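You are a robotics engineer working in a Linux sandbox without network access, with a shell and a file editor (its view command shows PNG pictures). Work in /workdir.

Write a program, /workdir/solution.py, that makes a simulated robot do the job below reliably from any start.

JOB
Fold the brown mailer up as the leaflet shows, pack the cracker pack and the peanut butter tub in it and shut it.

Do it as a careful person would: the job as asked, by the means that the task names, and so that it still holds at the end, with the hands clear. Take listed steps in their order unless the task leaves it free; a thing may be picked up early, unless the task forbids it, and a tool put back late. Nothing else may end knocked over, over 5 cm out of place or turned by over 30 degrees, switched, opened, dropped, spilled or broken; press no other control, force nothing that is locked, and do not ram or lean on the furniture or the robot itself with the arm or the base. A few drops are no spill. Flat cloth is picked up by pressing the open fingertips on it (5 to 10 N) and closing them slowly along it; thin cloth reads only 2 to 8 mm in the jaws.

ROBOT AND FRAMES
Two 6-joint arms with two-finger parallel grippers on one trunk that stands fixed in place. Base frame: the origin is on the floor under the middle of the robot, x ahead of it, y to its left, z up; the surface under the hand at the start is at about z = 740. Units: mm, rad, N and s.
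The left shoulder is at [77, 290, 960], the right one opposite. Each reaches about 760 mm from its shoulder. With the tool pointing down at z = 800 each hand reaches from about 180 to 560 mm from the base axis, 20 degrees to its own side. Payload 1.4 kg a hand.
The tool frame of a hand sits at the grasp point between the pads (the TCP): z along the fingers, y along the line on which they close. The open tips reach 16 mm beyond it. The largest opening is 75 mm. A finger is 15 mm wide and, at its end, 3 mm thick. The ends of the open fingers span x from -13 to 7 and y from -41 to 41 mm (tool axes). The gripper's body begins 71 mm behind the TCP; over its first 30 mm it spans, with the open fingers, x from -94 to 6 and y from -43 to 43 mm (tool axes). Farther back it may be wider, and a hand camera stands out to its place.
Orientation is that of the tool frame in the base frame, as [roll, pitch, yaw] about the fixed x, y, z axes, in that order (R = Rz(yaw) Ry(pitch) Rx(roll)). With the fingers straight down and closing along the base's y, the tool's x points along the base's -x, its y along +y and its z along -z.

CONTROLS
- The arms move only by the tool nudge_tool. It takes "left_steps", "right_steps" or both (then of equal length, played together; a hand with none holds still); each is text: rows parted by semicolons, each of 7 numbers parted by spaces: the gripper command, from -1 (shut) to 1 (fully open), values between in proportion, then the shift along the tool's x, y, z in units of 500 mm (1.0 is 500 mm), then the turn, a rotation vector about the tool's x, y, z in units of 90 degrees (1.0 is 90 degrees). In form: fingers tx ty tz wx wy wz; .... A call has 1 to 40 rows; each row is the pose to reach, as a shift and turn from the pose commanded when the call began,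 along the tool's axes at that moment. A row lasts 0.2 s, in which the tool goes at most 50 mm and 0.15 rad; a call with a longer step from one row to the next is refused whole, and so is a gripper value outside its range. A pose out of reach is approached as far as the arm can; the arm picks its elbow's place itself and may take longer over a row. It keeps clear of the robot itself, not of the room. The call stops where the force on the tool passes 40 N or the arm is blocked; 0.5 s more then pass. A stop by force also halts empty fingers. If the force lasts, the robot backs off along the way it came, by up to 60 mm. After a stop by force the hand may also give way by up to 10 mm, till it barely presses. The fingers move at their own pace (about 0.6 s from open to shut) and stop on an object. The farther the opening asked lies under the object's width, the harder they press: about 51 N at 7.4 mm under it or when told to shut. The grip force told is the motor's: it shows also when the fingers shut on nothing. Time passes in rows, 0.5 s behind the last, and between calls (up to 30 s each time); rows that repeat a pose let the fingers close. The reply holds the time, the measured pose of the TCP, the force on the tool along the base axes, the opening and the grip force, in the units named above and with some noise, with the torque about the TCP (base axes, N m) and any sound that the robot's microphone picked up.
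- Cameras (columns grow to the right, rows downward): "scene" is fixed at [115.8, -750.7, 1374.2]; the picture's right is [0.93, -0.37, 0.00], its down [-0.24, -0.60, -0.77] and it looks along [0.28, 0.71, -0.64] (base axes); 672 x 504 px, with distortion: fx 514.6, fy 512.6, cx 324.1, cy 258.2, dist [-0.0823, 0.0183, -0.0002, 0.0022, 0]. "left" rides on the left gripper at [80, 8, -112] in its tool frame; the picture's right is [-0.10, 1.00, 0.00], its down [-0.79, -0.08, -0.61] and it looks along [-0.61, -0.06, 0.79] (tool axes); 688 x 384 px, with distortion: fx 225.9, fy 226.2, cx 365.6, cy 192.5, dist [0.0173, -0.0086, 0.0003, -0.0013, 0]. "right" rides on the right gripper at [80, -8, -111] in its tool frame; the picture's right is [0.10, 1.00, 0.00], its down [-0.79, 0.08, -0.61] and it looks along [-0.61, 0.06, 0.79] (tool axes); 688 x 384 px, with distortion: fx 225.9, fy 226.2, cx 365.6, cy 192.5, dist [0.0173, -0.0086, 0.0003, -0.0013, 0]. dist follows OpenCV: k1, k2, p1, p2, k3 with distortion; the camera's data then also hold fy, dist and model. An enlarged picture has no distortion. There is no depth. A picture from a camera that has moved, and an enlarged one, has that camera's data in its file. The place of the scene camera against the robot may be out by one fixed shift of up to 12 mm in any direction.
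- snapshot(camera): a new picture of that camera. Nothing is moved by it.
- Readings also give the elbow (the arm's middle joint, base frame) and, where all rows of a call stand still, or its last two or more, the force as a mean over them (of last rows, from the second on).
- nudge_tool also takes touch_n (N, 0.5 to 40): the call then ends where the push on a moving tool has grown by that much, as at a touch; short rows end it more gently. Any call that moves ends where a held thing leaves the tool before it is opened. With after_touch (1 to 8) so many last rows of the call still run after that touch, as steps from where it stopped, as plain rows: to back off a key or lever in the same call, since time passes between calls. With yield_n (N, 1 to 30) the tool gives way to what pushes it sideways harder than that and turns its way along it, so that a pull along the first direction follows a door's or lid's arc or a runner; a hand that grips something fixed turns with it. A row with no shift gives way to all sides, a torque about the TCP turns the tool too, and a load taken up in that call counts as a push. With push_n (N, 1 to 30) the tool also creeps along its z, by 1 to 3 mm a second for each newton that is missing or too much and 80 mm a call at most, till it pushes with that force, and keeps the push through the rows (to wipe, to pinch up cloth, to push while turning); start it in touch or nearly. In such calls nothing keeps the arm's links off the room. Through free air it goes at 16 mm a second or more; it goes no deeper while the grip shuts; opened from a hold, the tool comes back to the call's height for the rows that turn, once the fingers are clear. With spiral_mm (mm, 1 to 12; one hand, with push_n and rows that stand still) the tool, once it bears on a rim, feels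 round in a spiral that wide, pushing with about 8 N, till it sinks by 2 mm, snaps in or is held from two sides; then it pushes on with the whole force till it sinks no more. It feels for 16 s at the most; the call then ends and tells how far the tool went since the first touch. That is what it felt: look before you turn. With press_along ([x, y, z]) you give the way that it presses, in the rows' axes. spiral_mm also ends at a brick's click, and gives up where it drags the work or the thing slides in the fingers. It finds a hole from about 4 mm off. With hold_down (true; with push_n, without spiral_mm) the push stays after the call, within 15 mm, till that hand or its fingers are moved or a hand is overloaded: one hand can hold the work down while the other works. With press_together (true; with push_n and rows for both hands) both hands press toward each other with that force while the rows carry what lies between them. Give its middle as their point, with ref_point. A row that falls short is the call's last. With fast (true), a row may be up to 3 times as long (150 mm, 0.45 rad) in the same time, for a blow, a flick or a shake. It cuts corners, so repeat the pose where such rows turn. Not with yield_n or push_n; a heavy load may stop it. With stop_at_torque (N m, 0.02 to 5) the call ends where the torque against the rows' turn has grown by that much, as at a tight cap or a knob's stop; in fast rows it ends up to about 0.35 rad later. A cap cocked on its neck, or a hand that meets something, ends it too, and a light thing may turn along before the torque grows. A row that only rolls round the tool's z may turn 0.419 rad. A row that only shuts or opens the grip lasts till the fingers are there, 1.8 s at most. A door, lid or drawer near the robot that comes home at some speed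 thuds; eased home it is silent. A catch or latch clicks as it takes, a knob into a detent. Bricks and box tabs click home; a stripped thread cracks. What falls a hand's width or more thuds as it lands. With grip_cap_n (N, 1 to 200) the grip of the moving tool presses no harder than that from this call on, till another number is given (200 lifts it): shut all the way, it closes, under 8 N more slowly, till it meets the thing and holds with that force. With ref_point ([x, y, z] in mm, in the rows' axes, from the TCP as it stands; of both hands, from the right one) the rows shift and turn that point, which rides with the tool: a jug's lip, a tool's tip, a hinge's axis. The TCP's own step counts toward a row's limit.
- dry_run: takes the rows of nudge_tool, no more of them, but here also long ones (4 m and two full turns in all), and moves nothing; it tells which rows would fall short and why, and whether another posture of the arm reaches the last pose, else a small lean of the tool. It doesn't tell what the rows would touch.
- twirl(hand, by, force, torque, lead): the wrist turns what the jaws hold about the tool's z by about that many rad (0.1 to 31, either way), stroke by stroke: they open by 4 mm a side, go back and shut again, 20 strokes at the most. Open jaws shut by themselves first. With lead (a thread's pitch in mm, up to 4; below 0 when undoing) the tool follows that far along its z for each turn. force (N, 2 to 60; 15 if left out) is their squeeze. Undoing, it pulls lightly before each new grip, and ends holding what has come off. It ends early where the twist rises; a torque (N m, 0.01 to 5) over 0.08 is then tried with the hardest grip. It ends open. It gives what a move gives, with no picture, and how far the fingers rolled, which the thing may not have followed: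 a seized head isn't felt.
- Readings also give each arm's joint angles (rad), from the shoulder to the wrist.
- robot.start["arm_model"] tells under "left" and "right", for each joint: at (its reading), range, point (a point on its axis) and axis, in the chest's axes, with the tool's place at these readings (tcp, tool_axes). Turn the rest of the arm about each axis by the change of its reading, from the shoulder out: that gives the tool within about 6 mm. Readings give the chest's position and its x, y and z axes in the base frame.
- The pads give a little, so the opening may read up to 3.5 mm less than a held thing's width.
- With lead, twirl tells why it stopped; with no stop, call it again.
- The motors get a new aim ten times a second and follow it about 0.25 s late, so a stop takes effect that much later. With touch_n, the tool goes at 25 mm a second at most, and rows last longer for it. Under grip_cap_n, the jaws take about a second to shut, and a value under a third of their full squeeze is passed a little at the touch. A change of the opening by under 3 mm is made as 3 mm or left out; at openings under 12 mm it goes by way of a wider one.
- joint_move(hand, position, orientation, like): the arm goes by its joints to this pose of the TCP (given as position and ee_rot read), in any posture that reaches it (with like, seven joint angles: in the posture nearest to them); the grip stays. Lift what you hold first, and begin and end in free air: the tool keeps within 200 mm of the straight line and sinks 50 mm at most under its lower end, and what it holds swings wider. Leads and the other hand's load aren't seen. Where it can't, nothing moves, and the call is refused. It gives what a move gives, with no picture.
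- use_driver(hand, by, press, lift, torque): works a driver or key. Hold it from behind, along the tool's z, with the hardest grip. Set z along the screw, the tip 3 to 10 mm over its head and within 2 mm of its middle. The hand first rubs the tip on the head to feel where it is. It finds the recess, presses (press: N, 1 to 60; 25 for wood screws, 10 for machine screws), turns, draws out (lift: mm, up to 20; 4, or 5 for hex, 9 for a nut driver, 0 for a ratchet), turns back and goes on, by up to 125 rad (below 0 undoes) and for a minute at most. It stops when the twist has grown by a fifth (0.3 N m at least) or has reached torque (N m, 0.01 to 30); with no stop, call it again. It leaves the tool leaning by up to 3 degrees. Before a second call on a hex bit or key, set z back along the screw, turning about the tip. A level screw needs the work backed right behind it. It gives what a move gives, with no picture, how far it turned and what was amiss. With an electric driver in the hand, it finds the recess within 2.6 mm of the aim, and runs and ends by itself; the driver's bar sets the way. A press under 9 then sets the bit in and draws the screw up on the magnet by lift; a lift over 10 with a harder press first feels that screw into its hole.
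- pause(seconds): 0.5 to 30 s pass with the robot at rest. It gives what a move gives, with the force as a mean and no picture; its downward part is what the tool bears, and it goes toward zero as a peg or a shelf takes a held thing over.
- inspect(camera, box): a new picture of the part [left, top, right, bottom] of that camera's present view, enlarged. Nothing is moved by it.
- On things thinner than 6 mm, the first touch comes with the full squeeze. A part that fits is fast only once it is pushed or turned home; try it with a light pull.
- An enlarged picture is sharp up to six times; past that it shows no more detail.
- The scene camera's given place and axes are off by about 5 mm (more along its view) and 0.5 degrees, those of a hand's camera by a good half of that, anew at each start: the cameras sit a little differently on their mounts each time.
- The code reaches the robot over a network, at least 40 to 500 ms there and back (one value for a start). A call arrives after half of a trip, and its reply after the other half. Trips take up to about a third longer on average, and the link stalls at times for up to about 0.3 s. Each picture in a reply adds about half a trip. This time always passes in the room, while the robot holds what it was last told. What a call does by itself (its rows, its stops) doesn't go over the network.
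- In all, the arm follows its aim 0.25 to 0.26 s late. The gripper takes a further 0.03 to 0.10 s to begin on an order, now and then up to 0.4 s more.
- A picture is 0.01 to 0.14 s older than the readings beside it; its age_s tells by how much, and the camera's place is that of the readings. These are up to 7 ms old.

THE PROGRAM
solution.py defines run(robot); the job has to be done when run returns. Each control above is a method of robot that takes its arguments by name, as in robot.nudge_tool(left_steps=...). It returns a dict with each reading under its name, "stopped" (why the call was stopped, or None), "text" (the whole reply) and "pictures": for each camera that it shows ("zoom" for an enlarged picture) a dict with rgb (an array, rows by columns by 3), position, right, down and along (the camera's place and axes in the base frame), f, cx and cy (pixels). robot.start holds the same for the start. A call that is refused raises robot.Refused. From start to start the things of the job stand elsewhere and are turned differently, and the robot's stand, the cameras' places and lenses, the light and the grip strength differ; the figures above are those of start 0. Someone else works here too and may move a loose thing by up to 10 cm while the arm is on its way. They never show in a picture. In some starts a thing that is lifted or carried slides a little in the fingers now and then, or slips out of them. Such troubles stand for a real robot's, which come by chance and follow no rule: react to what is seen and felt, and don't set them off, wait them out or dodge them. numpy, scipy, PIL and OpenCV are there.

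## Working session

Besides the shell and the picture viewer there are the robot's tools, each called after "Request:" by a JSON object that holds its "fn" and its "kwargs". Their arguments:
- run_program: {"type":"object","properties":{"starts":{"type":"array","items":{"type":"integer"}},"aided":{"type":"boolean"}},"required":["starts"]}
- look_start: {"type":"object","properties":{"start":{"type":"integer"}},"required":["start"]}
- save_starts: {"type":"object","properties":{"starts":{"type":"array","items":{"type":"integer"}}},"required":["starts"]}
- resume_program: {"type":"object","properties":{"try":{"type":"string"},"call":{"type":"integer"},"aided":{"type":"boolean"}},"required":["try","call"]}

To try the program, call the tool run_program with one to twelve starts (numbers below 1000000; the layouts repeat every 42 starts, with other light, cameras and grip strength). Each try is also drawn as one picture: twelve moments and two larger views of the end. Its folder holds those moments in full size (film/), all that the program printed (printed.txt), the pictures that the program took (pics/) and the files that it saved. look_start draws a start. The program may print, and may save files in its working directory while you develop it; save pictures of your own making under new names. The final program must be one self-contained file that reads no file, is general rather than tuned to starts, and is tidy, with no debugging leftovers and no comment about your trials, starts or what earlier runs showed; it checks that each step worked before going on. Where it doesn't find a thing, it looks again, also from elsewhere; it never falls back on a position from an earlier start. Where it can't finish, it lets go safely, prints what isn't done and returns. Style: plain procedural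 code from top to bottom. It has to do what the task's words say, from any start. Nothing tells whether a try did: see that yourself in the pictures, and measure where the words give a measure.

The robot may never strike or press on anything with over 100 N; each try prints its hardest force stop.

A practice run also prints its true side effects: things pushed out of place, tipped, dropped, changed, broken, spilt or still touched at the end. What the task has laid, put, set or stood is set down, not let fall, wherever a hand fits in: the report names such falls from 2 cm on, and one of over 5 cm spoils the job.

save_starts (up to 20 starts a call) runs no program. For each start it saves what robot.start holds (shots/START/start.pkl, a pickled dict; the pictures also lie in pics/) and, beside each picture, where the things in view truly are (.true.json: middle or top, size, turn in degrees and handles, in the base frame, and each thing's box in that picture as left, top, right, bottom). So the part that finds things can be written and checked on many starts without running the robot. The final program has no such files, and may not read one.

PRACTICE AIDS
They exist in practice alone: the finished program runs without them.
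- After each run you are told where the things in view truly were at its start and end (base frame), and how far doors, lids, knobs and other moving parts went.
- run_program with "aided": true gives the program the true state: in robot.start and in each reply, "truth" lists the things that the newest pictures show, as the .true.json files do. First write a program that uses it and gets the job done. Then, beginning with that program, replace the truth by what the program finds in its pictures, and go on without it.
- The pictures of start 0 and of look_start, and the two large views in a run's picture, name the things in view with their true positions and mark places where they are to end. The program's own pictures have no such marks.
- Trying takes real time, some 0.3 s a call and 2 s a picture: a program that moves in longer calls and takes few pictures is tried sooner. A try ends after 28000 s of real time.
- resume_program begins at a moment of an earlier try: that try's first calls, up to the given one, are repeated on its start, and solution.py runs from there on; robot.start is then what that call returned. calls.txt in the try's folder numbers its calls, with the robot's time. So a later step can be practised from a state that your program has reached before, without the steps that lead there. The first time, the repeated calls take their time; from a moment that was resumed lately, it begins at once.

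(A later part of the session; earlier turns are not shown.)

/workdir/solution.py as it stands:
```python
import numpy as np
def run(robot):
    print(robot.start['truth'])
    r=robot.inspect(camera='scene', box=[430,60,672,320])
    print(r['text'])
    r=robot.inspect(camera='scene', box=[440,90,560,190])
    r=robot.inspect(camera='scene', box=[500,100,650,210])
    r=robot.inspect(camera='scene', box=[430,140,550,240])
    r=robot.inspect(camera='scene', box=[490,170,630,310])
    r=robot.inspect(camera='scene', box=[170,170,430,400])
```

View /tmp/a.png

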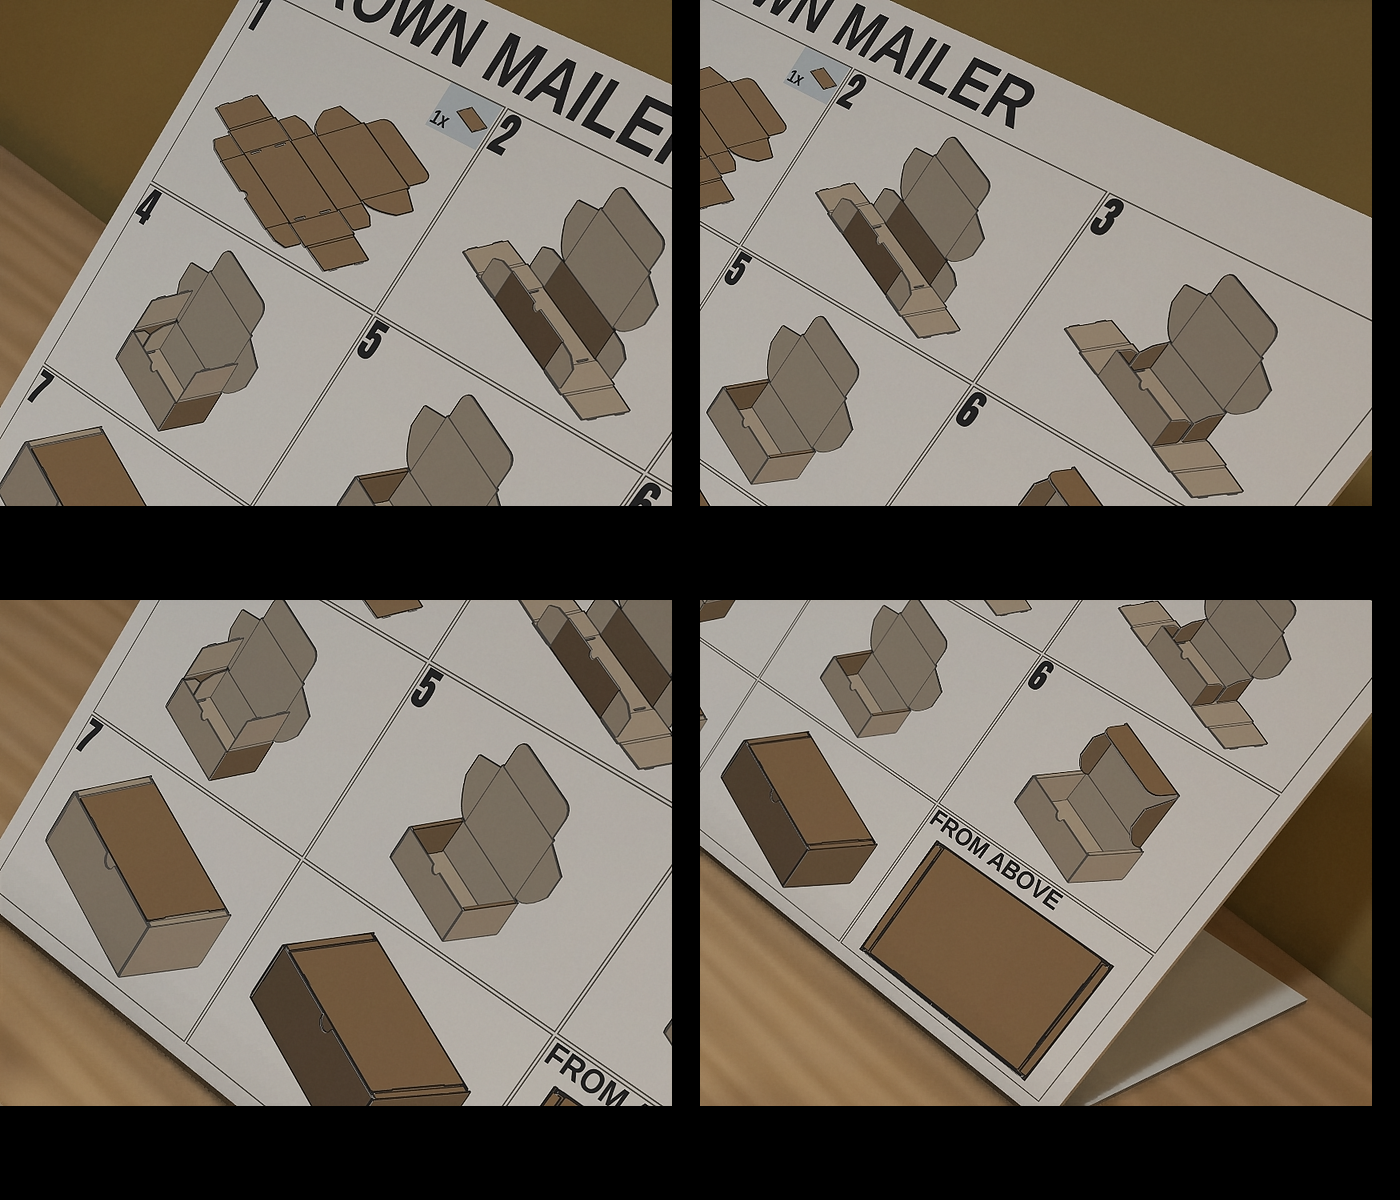

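View /workdir/runs/002_start0/film.png

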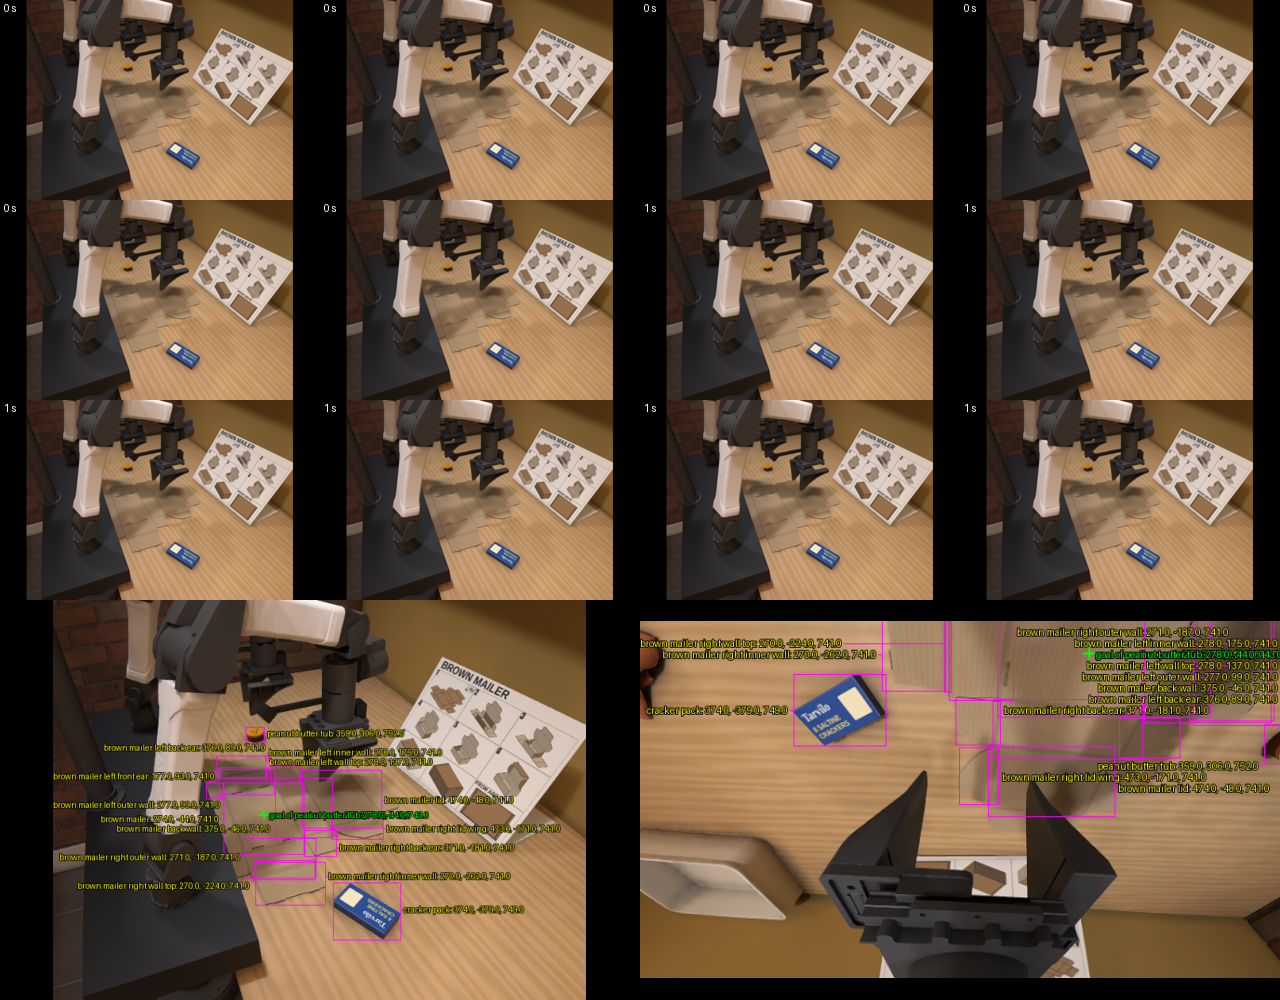

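```bash
cd /workdir; python3 - <<'E'
import json,glob,pickle,numpy as np
np.set_printoptions(precision=1,suppress=True,linewidth=200)
parts={}
for i in range(20):
    T={}
    for c in ['scene','left','right']:
        for t in json.load(open(f'shots/{i}/pics/000_{c}.true.json'))['things']:
            T[t['name']]=t
    s=pickle.load(open(f'shots/{i}/start.pkl','rb'))
    m=T.get('brown mailer')
    f=lambda n:(T[n]['centre'][:2],T[n]['yaw'],T[n]['size']) if n in T else None
    print(i,f('brown mailer'),m['foot_top_z'],f('cracker pack'),f('peanut butter tub'),s['pictures']['scene']['position'],s['chest position'],s['left_position'],s['right_position'], [n for n in T if not n.startswith('brown') and n not in('cracker pack','peanut butter tub')])
    a=np.radians(m['yaw']+90); R=np.array([[np.cos(a),np.sin(a),0],[-np.sin(a),np.cos(a),0],[0,0,1]])
    for n,t in T.items():
        if 'pivot' in t:
            parts.setdefault(n,[]).append(np.r_[R@(np.array(t['centre'])-m['centre']),R@(np.array(t['pivot'])-m['centre']),R@np.array(t['axis']),R@(np.array(t['handles'][0])-m['centre']) if 'handles' in t else [0,0,0],t['shut_open']])
for n,v in sorted(parts.items()):
    v=np.array(v);print(n.ljust(32),len(v),v.mean(0),v.std(0).max().round(1))
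E
```

```text
0 ([274.0, -44.0], -91.0, [216.0, 133.0, 3.0]) [740.0, 743.0] ([374.0, -379.0], 118.0, [112.0, 56.0, 19.0]) ([359.0, 306.0], -111.0, [52.0, 52.0, 24.0]) [ 115.8 -750.7 1374.2] [-0.2, -0.1, 960.0] [310.3, 120.0, 952.4] [354.5, -173.9, 951.7] []
1 ([350.0, 84.0], -88.0, [216.0, 133.0, 3.0]) [740.0, 743.0] ([416.0, -354.0], 106.0, [112.0, 56.0, 19.0]) ([471.0, 325.0], -73.0, [52.0, 52.0, 24.0]) [ 366.2 -706.8 1472.4] [0.0, 0.2, 959.9] [242.5, 485.5, 1005.7] [256.2, -91.8, 1011.4] []
2 ([322.0, 39.0], -108.0, [216.0, 133.0, 3.0]) [740.0, 743.0] ([401.0, -286.0], 57.0, [112.0, 56.0, 19.0]) ([427.0, 340.0], -65.0, [52.0, 52.0, 24.0]) [ 130.6  568.9 1521.6] [0.2, 0.1, 960.0] [338.1, 202.8, 952.0] [321.6, -88.0, 951.6] []
3 ([360.0, -91.0], -77.0, [216.0, 133.0, 3.0]) [740.0, 743.0] ([471.0, -479.0], 159.0, [112.0, 56.0, 19.0]) ([479.0, 244.0], -102.0, [52.0, 52.0, 24.0]) [ 257.6 -853.4 1365.3] [0.0, -0.1, 960.0] [294.7, 409.0, 952.0] [282.3, -178.1, 1021.7] []
4 ([376.0, 96.0], -98.0, [216.0, 133.0, 3.0]) [740.0, 743.0] ([528.0, -313.0], 111.0, [112.0, 56.0, 19.0]) ([520.0, 369.0], -90.0, [52.0, 52.0, 24.0]) [ 284.5  508.1 1609.3] [0.0, -0.0, 959.9] [354.1, 176.6, 951.7] [282.1, -428.1, 990.7] []
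5 ([361.0, 54.0], -76.0, [216.0, 133.0, 3.0]) [740.0, 743.0] ([479.0, -313.0], -153.0, [112.0, 56.0, 19.0]) ([466.0, 395.0], -111.0, [52.0, 52.0, 24.0]) [  35.7  672.  1380.3] [0.1, -0.1, 960.0] [359.8, 161.6, 951.6] [314.1, -116.2, 972.8] []
6 ([390.0, 78.0], -99.0, [216.0, 133.0, 3.0]) [740.0, 743.0] ([444.0, -242.0], -5.0, [112.0, 56.0, 19.0]) ([437.0, 383.0], -126.0, [52.0, 52.0, 24.0]) [ -596.2 -1367.2  2100.2] [0.1, 0.0, 960.0] [230.2, 496.1, 1011.1] [319.6, -93.5, 951.6] []
7 ([313.0, 48.0], -69.0, [216.0, 133.0, 3.0]) [740.0, 743.0] ([407.0, -247.0], 20.0, [112.0, 56.0, 19.0]) ([392.0, 415.0], -124.0, [52.0, 52.0, 24.0]) [ 153.6  740.9 1902.8] [0.1, 0.1, 959.9] [378.5, 257.4, 951.4] [319.2, -95.4, 951.9] []
8 ([440.0, -165.0], -127.0, [216.0, 133.0, 3.0]) [740.0, 743.0] ([516.0, -529.0], -79.0, [112.0, 56.0, 19.0]) ([531.0, 210.0], -53.0, [52.0, 52.0, 24.0]) [   6.6  378.8 1591.4] [0.1, 0.1, 960.1] [302.0, 388.6, 949.1] [312.6, -240.7, 952.0] []
9 ([321.0, -8.0], -66.0, [216.0, 133.0, 3.0]) [740.0, 743.0] ([422.0, -429.0], 114.0, [112.0, 56.0, 19.0]) ([402.0, 274.0], -84.0, [52.0, 52.0, 24.0]) [  147.4 -1105.3  1590.5] [0.0, -0.1, 960.0] [310.7, 121.7, 953.4] [334.7, -210.2, 952.9] []
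10 ([309.0, -25.0], -58.0, [216.0, 133.0, 3.0]) [740.0, 743.0] ([426.0, -326.0], 179.0, [112.0, 56.0, 19.0]) ([395.0, 332.0], -105.0, [52.0, 52.0, 24.0]) [ 196.1  638.  1474. ] [0.2, 0.0, 960.1] [312.2, 114.1, 952.1] [254.0, -97.8, 1017.0] []
11 ([426.0, 3.0], -57.0, [216.0, 133.0, 3.0]) [740.0, 743.0] ([443.0, -452.0], -103.0, [112.0, 56.0, 19.0]) ([451.0, 248.0], -118.0, [52.0, 52.0, 24.0]) [ -53.8 -994.6 1622.5] [0.1, -0.1, 960.1] [276.5, 447.8, 951.8] [340.7, -200.2, 951.5] []
12 ([365.0, -39.0], -123.0, [216.0, 133.0, 3.0]) [740.0, 743.0] ([425.0, -411.0], 67.0, [112.0, 56.0, 19.0]) ([357.0, 249.0], -66.0, [52.0, 52.0, 24.0]) [  16.   514.3 1400. ] [-0.1, -0.1, 960.0] [269.9, 50.4, 952.1] [291.7, -564.8, 953.9] ['orange t-shirt']
13 ([415.0, 16.0], -72.0, [216.0, 133.0, 3.0]) [740.0, 743.0] ([529.0, -336.0], 128.0, [112.0, 56.0, 19.0]) ([468.0, 410.0], -61.0, [52.0, 52.0, 24.0]) [ 426.4  647.1 1627.5] [0.0, 0.1, 959.8] [295.0, 155.5, 978.9] [311.5, -118.7, 952.0] []
14 ([380.0, -71.0], -79.0, [216.0, 133.0, 3.0]) [740.0, 743.0] ([527.0, -400.0], -108.0, [112.0, 56.0, 19.0]) ([514.0, 230.0], -109.0, [52.0, 52.0, 24.0]) [ 388.9 -793.8 1522. ] [-0.0, -0.2, 960.0] [326.5, 74.0, 952.7] [284.4, -568.6, 952.1] ['orange t-shirt']
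15 ([282.0, 111.0], -89.0, [216.0, 133.0, 3.0]) [740.0, 743.0] ([382.0, -316.0], -173.0, [112.0, 56.0, 19.0]) ([363.0, 412.0], -65.0, [52.0, 52.0, 24.0]) [ -31.2 -512.5 1566.2] [0.0, -0.1, 960.0] [299.9, 252.7, 1020.9] [376.7, -447.9, 947.7] ['orange t-shirt']
16 ([317.0, -63.0], -121.0, [216.0, 133.0, 3.0]) [740.0, 743.0] ([428.0, -468.0], 176.0, [112.0, 56.0, 19.0]) ([460.0, 274.0], -111.0, [52.0, 52.0, 24.0]) [   28.  -1047.2  1618.4] [0.1, -0.1, 960.0] [321.5, 95.1, 952.0] [283.6, -176.3, 1008.6] []
17 ([325.0, 25.0], -79.0, [216.0, 133.0, 3.0]) [740.0, 743.0] ([478.0, -321.0], 4.0, [112.0, 56.0, 19.0]) ([433.0, 307.0], -96.0, [52.0, 52.0, 24.0]) [ 124.7  574.9 1440.5] [0.1, -0.1, 960.0] [307.6, 123.0, 952.9] [256.1, -93.4, 1019.2] []
18 ([443.0, 67.0], -51.0, [216.0, 133.0, 3.0]) [740.0, 743.0] ([488.0, -254.0], 137.0, [112.0, 56.0, 19.0]) ([482.0, 360.0], -60.0, [52.0, 52.0, 24.0]) [  45.   635.2 1384. ] [0.0, -0.0, 959.9] [292.1, 161.7, 981.9] [320.6, -91.7, 951.7] []
19 ([282.0, 46.0], -85.0, [216.0, 133.0, 3.0]) [740.0, 743.0] ([388.0, -326.0], 55.0, [112.0, 56.0, 19.0]) ([380.0, 394.0], -118.0, [52.0, 52.0, 24.0]) [ 237.7  615.1 1597.1] [0.1, 0.2, 959.9] [338.6, 203.5, 952.2] [260.9, -77.4, 991.3] []
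brown mailer back wall           20 [101.    0.2   0.   66.3   0.    0.   -0.   -1.    0.    0.    0.    0.   90.    0. ] 0.4
brown mailer front wall          17 [-100.8    0.2    0.   -66.7    0.2    0.     0.     1.     0.     0.     0.     0.    90.     0. ] 0.6
brown mailer left back ear       18 [ 99.6 135.1   0.  101.7 105.1   0.    1.   -0.    0.   95.6 159.5   0.   90.    0. ] 0.9
brown mailer left front ear      19 [ -99.9  135.1    0.  -101.9  105.1    0.     1.    -0.     0.   -95.9  159.4    0.    90.     0. ] 0.8
brown mailer left inner wall     19 [ -0.1 218.3   0.   -0.1 184.2   0.    1.    0.    0.   -0.2 244.5   0.   90.    0. ] 1.1
brown mailer left lid wing       10 [201.1 123.2   0.  198.5  97.2   0.    1.    0.    0.  214.9 149.3   0.   90.    0. ] 0.7
brown mailer left outer wall     20 [ -0.  143.3   0.   -0.1 108.5   0.    1.   -0.    0.    0.    0.    0.   90.    0. ] 0.7
brown mailer left wall top       18 [ -0.2 181.    0.   -0.1 177.4   0.    1.   -0.    0.    0.    0.    0.   90.    0. ] 0.8
brown mailer lid                 8 [200.3   0.4   0.  135.5   0.4   0.    0.   -1.    0.    0.    0.    0.   90.    0. ] 0.7
brown mailer right back ear      13 [  99.7 -134.7    0.   101.8 -104.8    0.    -1.     0.     0.    95.7 -159.2    0.    90.     0. ] 0.8
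brown mailer right front ear     18 [ -99.7 -134.9    0.  -101.9 -104.8    0.    -1.     0.     0.   -95.9 -159.2    0.    90.     0. ] 0.8
brown mailer right inner wall    15 [  -0.2 -218.     0.    -0.1 -184.     0.    -1.     0.     0.    -0.2 -244.3    0.    90.     0. ] 1.2
brown mailer right lid wing      5 [ 201.6 -122.8    0.   199.   -96.7    0.    -1.    -0.     0.   215.3 -148.5    0.    90.     0. ] 1.0
brown mailer right outer wall    20 [  -0.1 -142.9    0.    -0.2 -108.2    0.    -1.     0.     0.     0.     0.     0.    90.     0. ] 0.7
brown mailer right wall top      17 [  -0.2 -180.6    0.    -0.1 -177.1    0.    -1.     0.     0.     0.     0.     0.    90.     0. ] 0.8
```

```bash
mkdir -p /workdir/dev; cd /workdir
cat > dev/lib0.py <<'E'
import time
import numpy as np
import cv2
from scipy.spatial.transform import Rotation as Rot
np.set_printoptions(precision=1, suppress=True, linewidth=200)
HANDS = ('left', 'right')
S = {}

def pose(p, R):
    T = np.eye(4); T[:3, :3] = R; T[:3, 3] = p
    return T

def rot(axis, deg):
    return Rot.from_euler(axis, deg, degrees=True).as_matrix()

DOWN = np.diag([-1.0, 1.0, -1.0])

def read(hand, r=None):
    r = r or S['last']
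    return pose(r[hand + '_position'], Rot.from_euler('xyz', r[hand + '_ee_rot']).as_matrix())

def begin(robot):
    S['robot'] = robot; S['last'] = robot.start
    S['cmd'] = {h: read(h) for h in HANDS}
    S['grip'] = {h: 1.0 for h in HANDS}

def between(A, B, t):
    w = Rot.from_matrix(A[:3, :3].T @ B[:3, :3]).as_rotvec()
    return pose(A[:3, 3] + t * (B[:3, 3] - A[:3, 3]), A[:3, :3] @ Rot.from_rotvec(t * w).as_matrix())

def gap(A, B):
    return np.linalg.norm(A[:3, 3] - B[:3, 3]), Rot.from_matrix(A[:3, :3].T @ B[:3, :3]).magnitude()

def move(left=None, right=None, grip=None, step=40, turn=0.14, hold=0, **kw):
    paths = {h: (p if isinstance(p, list) else [p]) for h, p in (('left', left), ('right', right)) if p is not None}
    if grip is not None:
        for h in paths: S['grip'][h] = grip[h] if isinstance(grip, dict) else grip
    rows = {h: [] for h in paths}
    at = {h: S['cmd'][h] for h in paths}
    for k in range(max(len(p) for p in paths.values())):
        to = {h: p[min(k, len(p) - 1)] for h, p in paths.items()}
        n = max(1, max(int(np.ceil(max(gap(at[h], to[h])[0] / step, gap(at[h], to[h])[1] / turn) - 1e-6)) for h in paths))
        for h in paths:
            rows[h] += [between(at[h], to[h], (i + 1) / n) for i in range(n)]
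        at = to
    for h in paths: rows[h] += [at[h]] * hold
    total = len(next(iter(rows.values())))
    for a in range(0, total, 40):
        args = {}
        for h in paths:
            out = []
            for T in rows[h][a:a + 40]:
                D = np.linalg.inv(S['cmd'][h]) @ T
                v = np.r_[S['grip'][h], D[:3, 3] / 500, Rot.from_matrix(D[:3, :3]).as_rotvec() / (np.pi / 2)]
                out.append(' '.join('%.5f' % x for x in v))
            args[h + '_steps'] = '; '.join(out)
        r = S['last'] = S['robot'].nudge_tool(**args, **kw)
        for h in paths:
            S['cmd'][h] = read(h) if r['stopped'] else rows[h][a:a + 40][-1]
        if r['stopped']:
            print('STOP', r['stopped'])
            break
    return r

def err(h):
    A, B = S['cmd'][h], read(h)
    return np.r_[B[:3, 3] - A[:3, 3], np.degrees(Rot.from_matrix(B[:3, :3] @ A[:3, :3].T).as_rotvec())]
E
cat > dev/e1.py <<'E'
def run(robot):
    begin(robot)
    t=time.time()
    r=move(left=pose([330,170,900],DOWN), right=pose([330,-170,900],DOWN))
    print(time.time()-t, r['text'], list(r.keys()), list(r['pictures'].keys()))
    print(err('left'),err('right'))
    for L,Rr in [([330,200,1000],[330,-200,1000]),([400,120,1000],[400,-120,950]),([400,120,850],[400,-120,850]),([300,120,850],[300,-120,850])]:
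        t=time.time()
        r=move(left=pose(L,DOWN), right=pose(Rr,DOWN))
        print(time.time()-t, r['time'], err('left'),err('right'), r['left_wrist_force'], r['right_wrist_force'])
    r=move(left=pose([400,250,1000],DOWN), right=pose([400,-300,850],DOWN))
    t=time.time()
    robot.inspect(camera='scene', box=[300,150,560,400])
    print(time.time()-t)
    r=move(right=pose([400,-300,850],rot('z',70)@DOWN),grip=-1)
    robot.inspect(camera='scene', box=[300,150,560,400])
    r=move(right=pose([400,-300,850],rot('z',-20)@DOWN))
    robot.inspect(camera='scene', box=[300,150,560,400])
    r=move(right=pose([400,-300,850],rot('z',-110)@DOWN),grip=1)
    print(r['text'])
    robot.inspect(camera='scene', box=[300,150,560,400])
    r=move(right=pose([400,-300,850],DOWN),grip=-1)
    r=move(right=pose([450,-280,780],DOWN),grip=-1)
    r=move(right=pose([450,-280,730],DOWN),touch_n=5)
    print(r['text'])
    r=move(right=pose([450,-280,800],DOWN))
    print(r['text'],err('right'))
E
cat dev/lib0.py dev/e1.py > solution.py
```

```text
(no output)
```

Request:
{"fn": "run_program", "kwargs": {"starts": [0], "aided": true}}

```text
start 0: the program ran to its end; ended at 25 s after 17 calls; force stops 0; side effects: none; picture: runs/003_start0/film.png
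truly, at the start (base frame, mm): brown mailer middle [274.0, -44.0, 741.0], turned -91.0 degrees; cracker pack middle [374.0, -379.0, 749.0], turned 118.0 degrees; brown mailer inside top [278.0, -44.0, 743.0], turned -91.0 degrees; peanut butter tub middle [359.0, 306.0, 752.0], turned -111.0 degrees; brown mailer right back ear middle [371.0, -181.0, 741.0], turned to 0.0 degrees (shut 90.0, open 0.0); brown mailer left wall top middle [278.0, 137.0, 741.0], turned to 0.0 degrees (shut 90.0, open 0.0); brown mailer left outer wall middle [277.0, 99.0, 741.0], turned to 0.0 degrees (shut 90.0, open 0.0); brown mailer left inner wall middle [278.0, 175.0, 741.0], turned to 0.0 degrees (shut 90.0, open 0.0); brown mailer left back ear middle [376.0, 89.0, 741.0], turned to 0.0 degrees (shut 90.0, open 0.0); brown mailer right outer wall middle [271.0, -187.0, 741.0], turned to 0.0 degrees (shut 90.0, open 0.0); brown mailer right wall top middle [270.0, -224.0, 741.0], turned to 0.0 degrees (shut 90.0, open 0.0); brown mailer right lid wing middle [473.0, -171.0, 741.0], turned to 0.0 degrees (shut 90.0, open 0.0); brown mailer right inner wall middle [270.0, -262.0, 741.0], turned to 0.0 degrees (shut 90.0, open 0.0); brown mailer back wall middle [375.0, -46.0, 741.0], turned to -0.0 degrees (shut 90.0, open 0.0); brown mailer left front ear middle [177.0, 93.0, 741.0], turned to -0.0 degrees (shut 90.0, open 0.0); brown mailer lid middle [474.0, -48.0, 741.0], turned to 0.0 degrees (shut 90.0, open 0.0)
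truly, at the end (base frame, mm): brown mailer middle [274.0, -44.0, 741.0], turned -91.0 degrees; cracker pack middle [281.0, -402.0, 749.0], turned 121.0 degrees; brown mailer inside top [278.0, -44.0, 743.0], turned -91.0 degrees; peanut butter tub middle [359.0, 306.0, 752.0], turned -111.0 degrees; brown mailer right lid wing middle [473.0, -171.0, 741.0], turned to 0.0 degrees (shut 90.0, open 0.0); brown mailer right back ear middle [371.0, -181.0, 741.0], turned to 0.0 degrees (shut 90.0, open 0.0); brown mailer right inner wall middle [270.0, -262.0, 741.0], turned to 0.0 degrees (shut 90.0, open 0.0); brown mailer right wall top middle [270.0, -224.0, 741.0], turned to 0.0 degrees (shut 90.0, open 0.0); brown mailer right outer wall middle [271.0, -187.0, 741.0], turned to 0.0 degrees (shut 90.0, open 0.0); brown mailer lid middle [474.0, -48.0, 741.0], turned to 0.0 degrees (shut 90.0, open 0.0); brown mailer back wall middle [375.0, -46.0, 741.0], turned to -0.0 degrees (shut 90.0, open 0.0); brown mailer tuck flap middle [570.0, -50.0, 741.0], turned to -0.0 degrees (shut 90.0, open 0.0); brown mailer left inner wall middle [278.0, 175.0, 741.0], turned to 0.0 degrees (shut 90.0, open 0.0); brown mailer right front ear middle [172.0, -177.0, 741.0], turned to -0.0 degrees (shut 90.0, open 0.0); brown mailer left wall top middle [278.0, 137.0, 741.0], turned to 0.0 degrees (shut 90.0, open 0.0); brown mailer left back ear middle [376.0, 89.0, 741.0], turned to 0.0 degrees (shut 90.0, open 0.0)
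truly, parts that move: brown mailer right back ear turns from 90 (shut) to 0 (open) degrees: 0 at the start, 0 to 0 on the way, 0 at the end; brown mailer left wall top turns from 90 (shut) to 0 (open) degrees: 0 at the start, 0 to 0 on the way, 0 at the end; brown mailer left outer wall turns from 90 (shut) to 0 (open) degrees: 0 at the start, 0 to 0 on the way, 0 at the end; brown mailer left inner wall turns from 90 (shut) to 0 (open) degrees: 0 at the start, 0 to 0 on the way, 0 at the end; brown mailer left back ear turns from 90 (shut) to 0 (open) degrees: 0 at the start, 0 to 0 on the way, 0 at the end; brown mailer right outer wall turns from 90 (shut) to 0 (open) degrees: 0 at the start, 0 to 0 on the way, 0 at the end; brown mailer right wall top turns from 90 (shut) to 0 (open) degrees: 0 at the start, 0 to 0 on the way, 0 at the end; brown mailer right lid wing turns from 90 (shut) to 0 (open) degrees: 0 at the start, 0 to 0 on the way, 0 at the end
3, 0.05]
left_opening: 75.0
left_grip_force: 0.1
left_joint angles: [0.087, 0.372, 0.0, 1.312, 1.449, 1.58, 0.091]
left_elbow: [175.0, 289.9, 1205.7]
right_position: [399.8, -299.6, 848.6]
right_ee_rot: [-3.138, 0.002, 1.229]
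right_wrist_force: [4.8, 0.2, -0.1]
right_wrist_torque: [0.0, 0.07, 0.02]
right_opening: 74.7
right_grip_force: 0.0
right_joint angles: [-0.126, 0.335, 0.0, 1.974, 0.838, 1.571, 1.787]
right_elbow: [165.9, -313.1, 1208.8]
right joints allow a turn about the tool's z of: [0.175, -4.014]
chest position: [-0.2, -0.1, 960.0]
chest axes: [[1.0, 0.0, 0.0], [0.0, 1.0, 0.0], [0.0, 0.0, 1.0]]
STOP stopped in row 2 (right hand): the force on the tool changed by as much as was asked; the commanded pose now lies on the row's line, as far along as the tool got
time: 23.9
left_position: [383.5, 269.0, 997.5]
left_ee_rot: [3.133, 0.012, -3.138]
left_wrist_force: [-0.7, -0.5, -0.1]
left_wrist_torque: [0.01, -0.01, 0.03]
left_opening: 75.0
left_grip_force: 0.1
left_joint angles: [0.087, 0.372, 0.0, 1.311, 1.447, 1.58, 0.091]
left_elbow: [175.0, 289.9, 1205.7]
right_position: [451.5, -281.5, 755.9]
right_ee_rot: [3.14, 0.002, -3.139]
right_wrist_force: [1.2, 0.0, 0.7]
right_wrist_torque: [-0.03, 0.02, 0.01]
right_opening: 0.0
right_grip_force: 37.3
right_joint angles: [0.042, 0.869, 0.0, 1.503, 0.768, 1.569, 0.04]
right_elbow: [280.8, -291.0, 1129.9]
right joints allow a turn about the tool's z of: [2.094, -2.094]
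chest position: [-0.2, -0.1, 960.0]
chest axes: [[1.0, 0.0, 0.0], [0.0, 1.0, 0.0], [0.0, 0.0, 1.0]]
stopped in row 2 (right hand): the force on the tool changed by as much as was asked; the commanded pose now lies on the row's line, as far along as the tool got
time: 24.9
left_position: [383.5, 268.9, 997.5]
left_ee_rot: [3.133, 0.012, -3.138]
left_wrist_force: [-0.3, 0.0, -0.7]
left_wrist_torque: [0.0, -0.01, -0.04]
left_opening: 75.0
left_grip_force: 0.0
left_joint angles: [0.087, 0.372, 0.0, 1.311, 1.447, 1.58, 0.091]
left_elbow: [175.0, 289.9, 1205.7]
right_position: [446.9, -279.3, 796.0]
right_ee_rot: [-3.14, -0.005, -3.14]
right_wrist_force: [-2.1, 0.4, -2.3]
right_wrist_torque: [0.02, -0.08, 0.01]
right_opening: 0.0
right_grip_force: 36.8
right_joint angles: [0.049, 0.784, 0.0, 1.484, 0.88, 1.573, 0.047]
right_elbow: [266.1, -290.0, 1147.0]
right joints allow a turn about the tool's z of: [2.094, -2.094]
chest position: [-0.2, -0.1, 960.0]
chest axes: [[1.0, 0.0, 0.0], [0.0, 1.0, 0.0], [0.0, 0.0, 1.0]] [-3.1  0.7 -4.  -0.1  0.3  0.1]
```

```bash
cd /workdir; head -60 runs/003_start0/printed.txt | cut -c1-400; ls runs/003_start0/pics | tr '\n' ' '; cat runs/003_start0/calls.txt | cut -c1-200
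cat > dev/mont.py <<'E'
import sys
from PIL import Image, ImageDraw
def mont(files,cols,out='/tmp/a.png',w=None):
    ims=[Image.open(f).convert('RGB') for f in files]
    if w: ims=[i.resize((w,int(i.height*w/i.width)),Image.LANCZOS) for i in ims]
    W=max(i.width for i in ims);H=max(i.height for i in ims)
    M=Image.new('RGB',(W*cols,H*((len(ims)+cols-1)//cols)))
    for k,(i,f) in enumerate(zip(ims,files)):
        ImageDraw.Draw(i).text((3,3),f.split('/')[-1][:-4],fill=(0,255,0))
        M.paste(i,(W*(k%cols),H*(k//cols)))
    M.save(out)
if __name__=='__main__':
    mont(sys.argv[3:],int(sys.argv[1]),w=int(sys.argv[2]) or None)
E
python3 dev/mont.py 2 0 runs/003_start0/pics/*zoom.png
```

```text
1.7661538124084473 time: 1.0
left_position: [331.5, 169.1, 903.1]
left_ee_rot: [3.14, 0.009, -3.14]
left_wrist_force: [0.1, -0.7, 1.9]
left_wrist_torque: [-0.01, 0.1, 0.08]
left_opening: 75.0
left_grip_force: 0.2
left_joint angles: [0.394, 0.295, 0.0, 1.791, 1.047, 1.576, 0.398]
left_elbow: [148.9, 263.1, 1212.9]
right_position: [330.3, -170.7, 899.3]
right_ee_rot: [3.14, -0.007, -3.14]
right_wrist_force: [3.6, 0.9, 0.9]
right_wrist_torque: [-0.05, 0.08, 0.04]
right_opening: 75.0
right_grip_force: 0.0
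right_joint angles: [0.389, 0.307, 0.0, 1.796, 1.045, 1.567, 0.387]
right_elbow: [152.0, -262.0, 1212.0]
left joints allow a turn about the tool's z of: [2.618, -1.745]
right joints allow a turn about the tool's z of: [1.745, -2.618]
chest position: [-0.2, -0.1, 960.0]
chest axes: [[1.0, 0.0, 0.0], [0.0, 1.0, 0.0], [0.0, 0.0, 1.0]] ['stopped', 'text', 'time', 'left_position', 'left_ee_rot', 'left_wrist_force', 'left_wrist_torque', 'left_opening', 'left_grip_force', 'left_joint angles', 'left_elbow', 'right_position', 'right_ee_rot', 'right_wrist_force', 'right_wrist_torque', 'right_opening', 'right_grip_force', 'right_joint angles', 'right_elbow', "left joints a
[ 1.5 -0.9  3.1  0.1 -0.5  0.1] [ 0.3 -0.7 -0.7  0.1  0.4  0.1]
1.967193603515625 2.4 [-1.5 -0.9 -2.2  0.4  0.4 -0. ] [-0.5  1.5 -1.2  0.   0.3  0.1] [-2.1, 0.2, -3.1] [-4.1, -2.1, -3.3]
1.9899225234985352 3.6 [-16.3  18.3  -0.1  -0.1  -0.6  -0.1] [ 0.1 -0.2  0.9  0.1 -0.1  0.1] [-4.9, 2.2, -1.9] [-7.1, -4.4, -2.4]
2.0222959518432617 5.0 [-13.4  17.5   0.1  -0.1  -0.6   0.1] [ 2.2  0.7  3.   0.2 -0.3 -0. ] [2.6, -1.8, 0.6] [0.7, 0.5, 2.1]
1.857239007949829 6.2 [-15.1  17.6  -3.6   0.1   0.    0. ] [ 1.4  1.4 -0.9 -0.   0.3  0.1] [4.8, -1.8, 0.2] [6.1, 2.4, -0.2]
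0.9477667808532715
time: 16.9
left_position: [383.4, 268.8, 997.3]
left_ee_rot: [3.135, 0.011, -3.138]
left_wrist_force: [-0.8, 0.5, -1.0]
left_wrist_torque: [0.02, -0.03, 0.05]
left_opening: 75.0
left_grip_force: 0.1
left_joint angles: [0.087, 0.372, 0.0, 1.312, 1.449, 1.58, 0.091]
left_elbow: [175.0, 289.9, 1205.7]
right_position: [399.8, -299.6, 848.6]
right_ee_rot: [-3.138, 0.002, 1.229]
right_wrist_force: [4.8, 0.2, -0.1]
right_wrist_torque: [0.0, 0.07, 0.02]
right_opening: 74.7
right_grip_force: 0.0
right_joint angles: [-0.126, 0.335, 0.0, 1.974, 0.838, 1.571, 1.787]
right_elbow: [165.9, -313.1, 1208.8]
right joints allow a turn about the tool's z of: [0.175, -4.014]
chest position: [-0.2, -0.1, 960.0]
chest axes: [[1.0, 0.0, 0.0], [0.0, 1.0, 0.0], [0.0, 0.0, 1.0]]
STOP stopped in row 2 (right hand): the force on the tool changed by as much as was asked; the commanded pose now lies on the row's line, as far along as the tool got
time: 23.9
left_position: [383.5, 269.0, 997.5]
left_ee_rot: [3.133, 0.012, -3.138]
left_wrist_force: [-0.7, -0.5, -0.1]
left_wrist_torque: [0.01, -0.01, 0.03]
left_opening: 75.0
left_grip_force: 0.1
left_joint angles: [0.087, 0.372, 0.0, 1.311, 1.447, 1.58, 0.091]
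left_elbow: [175.0, 289.9, 1205.7]
right_position: [451.5, -281.5, 755.9]
right_ee_rot: [3.14, 0.002, -3.139]
right_wrist_force: [1.2, 0.0, 0.7]
000_left.json 000_left.png 000_right.json 000_right.png 000_scene.json 000_scene.png 008_zoom.json 008_zoom.png 010_zoom.json 010_zoom.png 013_zoom.json 013_zoom.png 015_zoom.json 015_zoom.png 1 1.0 s nudge_tool
2 2.4 s nudge_tool
3 3.6 s nudge_tool
4 5.0 s nudge_tool
5 6.2 s nudge_tool
6 8.0 s nudge_tool
7 8.1 s inspect
8 10.6 s nudge_tool
9 10.7 s inspect
10 13.7 s nudge_tool
11 13.8 s inspect
12 16.9 s nudge_tool
13 17.0 s inspect
14 20.4 s nudge_tool
15 21.6 s nudge_tool
16 23.9 s nudge_tool
17 24.9 s nudge_tool
```

View /tmp/a.png

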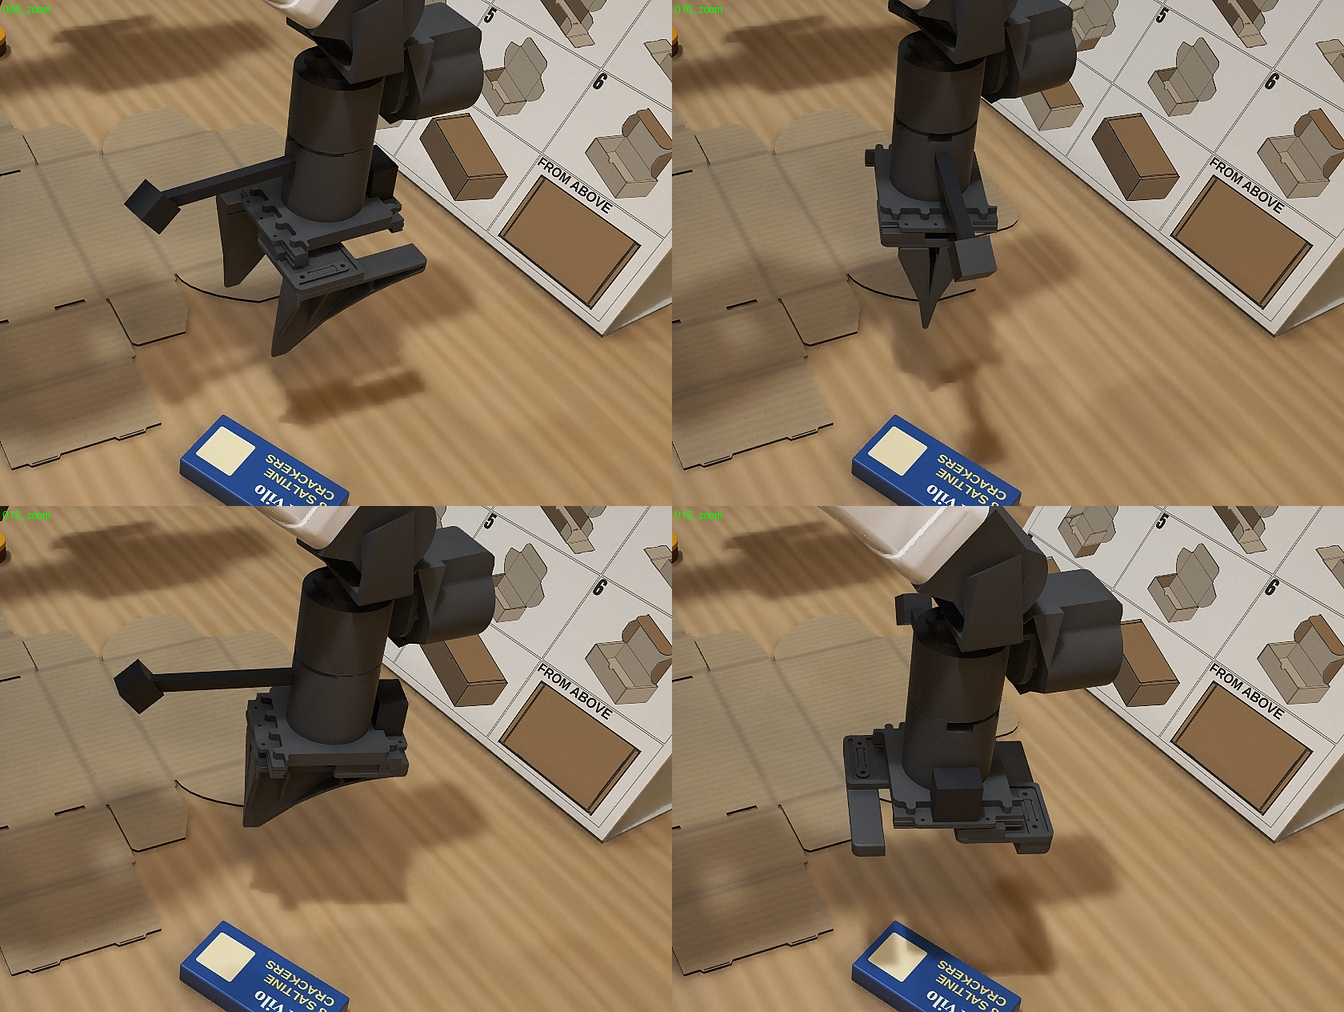

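```bash
cd /workdir; sed -n 22p runs/003_start0/printed.txt | cut -c380-; cat runs/003_start0/pics/008_zoom.json; python3 - <<'E'
import pickle,numpy as np
from scipy.spatial.transform import Rotation as Rot
np.set_printoptions(precision=2,suppress=True,linewidth=200)
for i in (0,1,7):
  s=pickle.load(open(f'/workdir/shots/{i}/start.pkl','rb'))
  for h in ('left','right'):
    m=s['arm_model'][h]
    def fk(q,upto=7):
        T=np.eye(4)
        for j in range(7):
            a=np.array(m['axis'][j]);p=np.array(m['point'][j])
            if not a.any(): continue
            if upto==-1: print(j,(T[:3,:3]@p+T[:3,3]),T[:3,:3]@a)
            R=Rot.from_rotvec(a/np.linalg.norm(a)*(q[j]-m['at'][j])).as_matrix()
            A=np.eye(4);A[:3,:3]=R;A[:3,3]=p-R@p
            T=T@A
        E=np.eye(4);E[:3,:3]=np.array(m['tool_axes']).T;E[:3,3]=m['tcp']
        return T@E
    print(i,h);print(fk([0,0,0,np.pi/2,0,np.pi/2,0],-1 if i==0 else 7)[:3])
E
python3 dev/mont.py 4 500 shots/{6,7,8,9,10,11,12,13,14,15,16,18}/pics/000_scene.png
```

```text
{"position": [115.8, -750.7, 1374.2], "right": [0.9288, -0.3706, 0.0], "down": [-0.2387, -0.5982, -0.765], "along": [0.2835, 0.7105, -0.644], "f": 1016.0, "cx": 122.4, "cy": 218.3, "age_s": 0.105}0 left
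0 [ 60.  300.  -40.9] [ 0.  0. -1.]
1 [ 80.01 300.     0.  ] [-0.  1.  0.]
3 [ 80.04 300.   264.04] [-0.  1. -0.]
4 [325.06 299.95 323.96] [-0.  1.  0.]
5 [399.04 299.96 363.44] [0. 0. 1.]
6 [434.36 299.96 323.9 ] [-1. -0.  0.]
[[ -0.    -0.     1.   565.31]
 [  0.     1.     0.   299.99]
 [ -1.     0.    -0.   279.94]]
0 right
0 [  60.  -300.   -40.9] [0. 0. 1.]
1 [  79.97 -299.93    0.  ] [0. 1. 0.]
3 [  80.   -299.95  263.96] [0. 1. 0.]
4 [ 324.95 -299.99  323.99] [0. 1. 0.]
5 [ 398.96 -300.03  363.52] [ 0. -0. -1.]
6 [ 434.25 -299.94  324.04] [ 1. -0.  0.]
[[   0.      0.      1.    565.21]
 [   0.      1.     -0.   -300.01]
 [  -1.      0.      0.    280.09]]
1 left
[[ -0.     0.     1.   565.33]
 [ -0.     1.    -0.   299.99]
 [ -1.    -0.    -0.   279.96]]
1 right
[[  -0.     -0.      1.    565.29]
 [   0.      1.      0.   -299.96]
 [  -1.      0.     -0.    279.88]]
7 left
[[ -0.     0.     1.   565.35]
 [ -0.     1.    -0.   300.01]
 [ -1.    -0.    -0.   279.92]]
7 right
[[  -0.     -0.      1.    565.3 ]
 [  -0.      1.      0.   -299.95]
 [  -1.      0.     -0.    279.96]]
```

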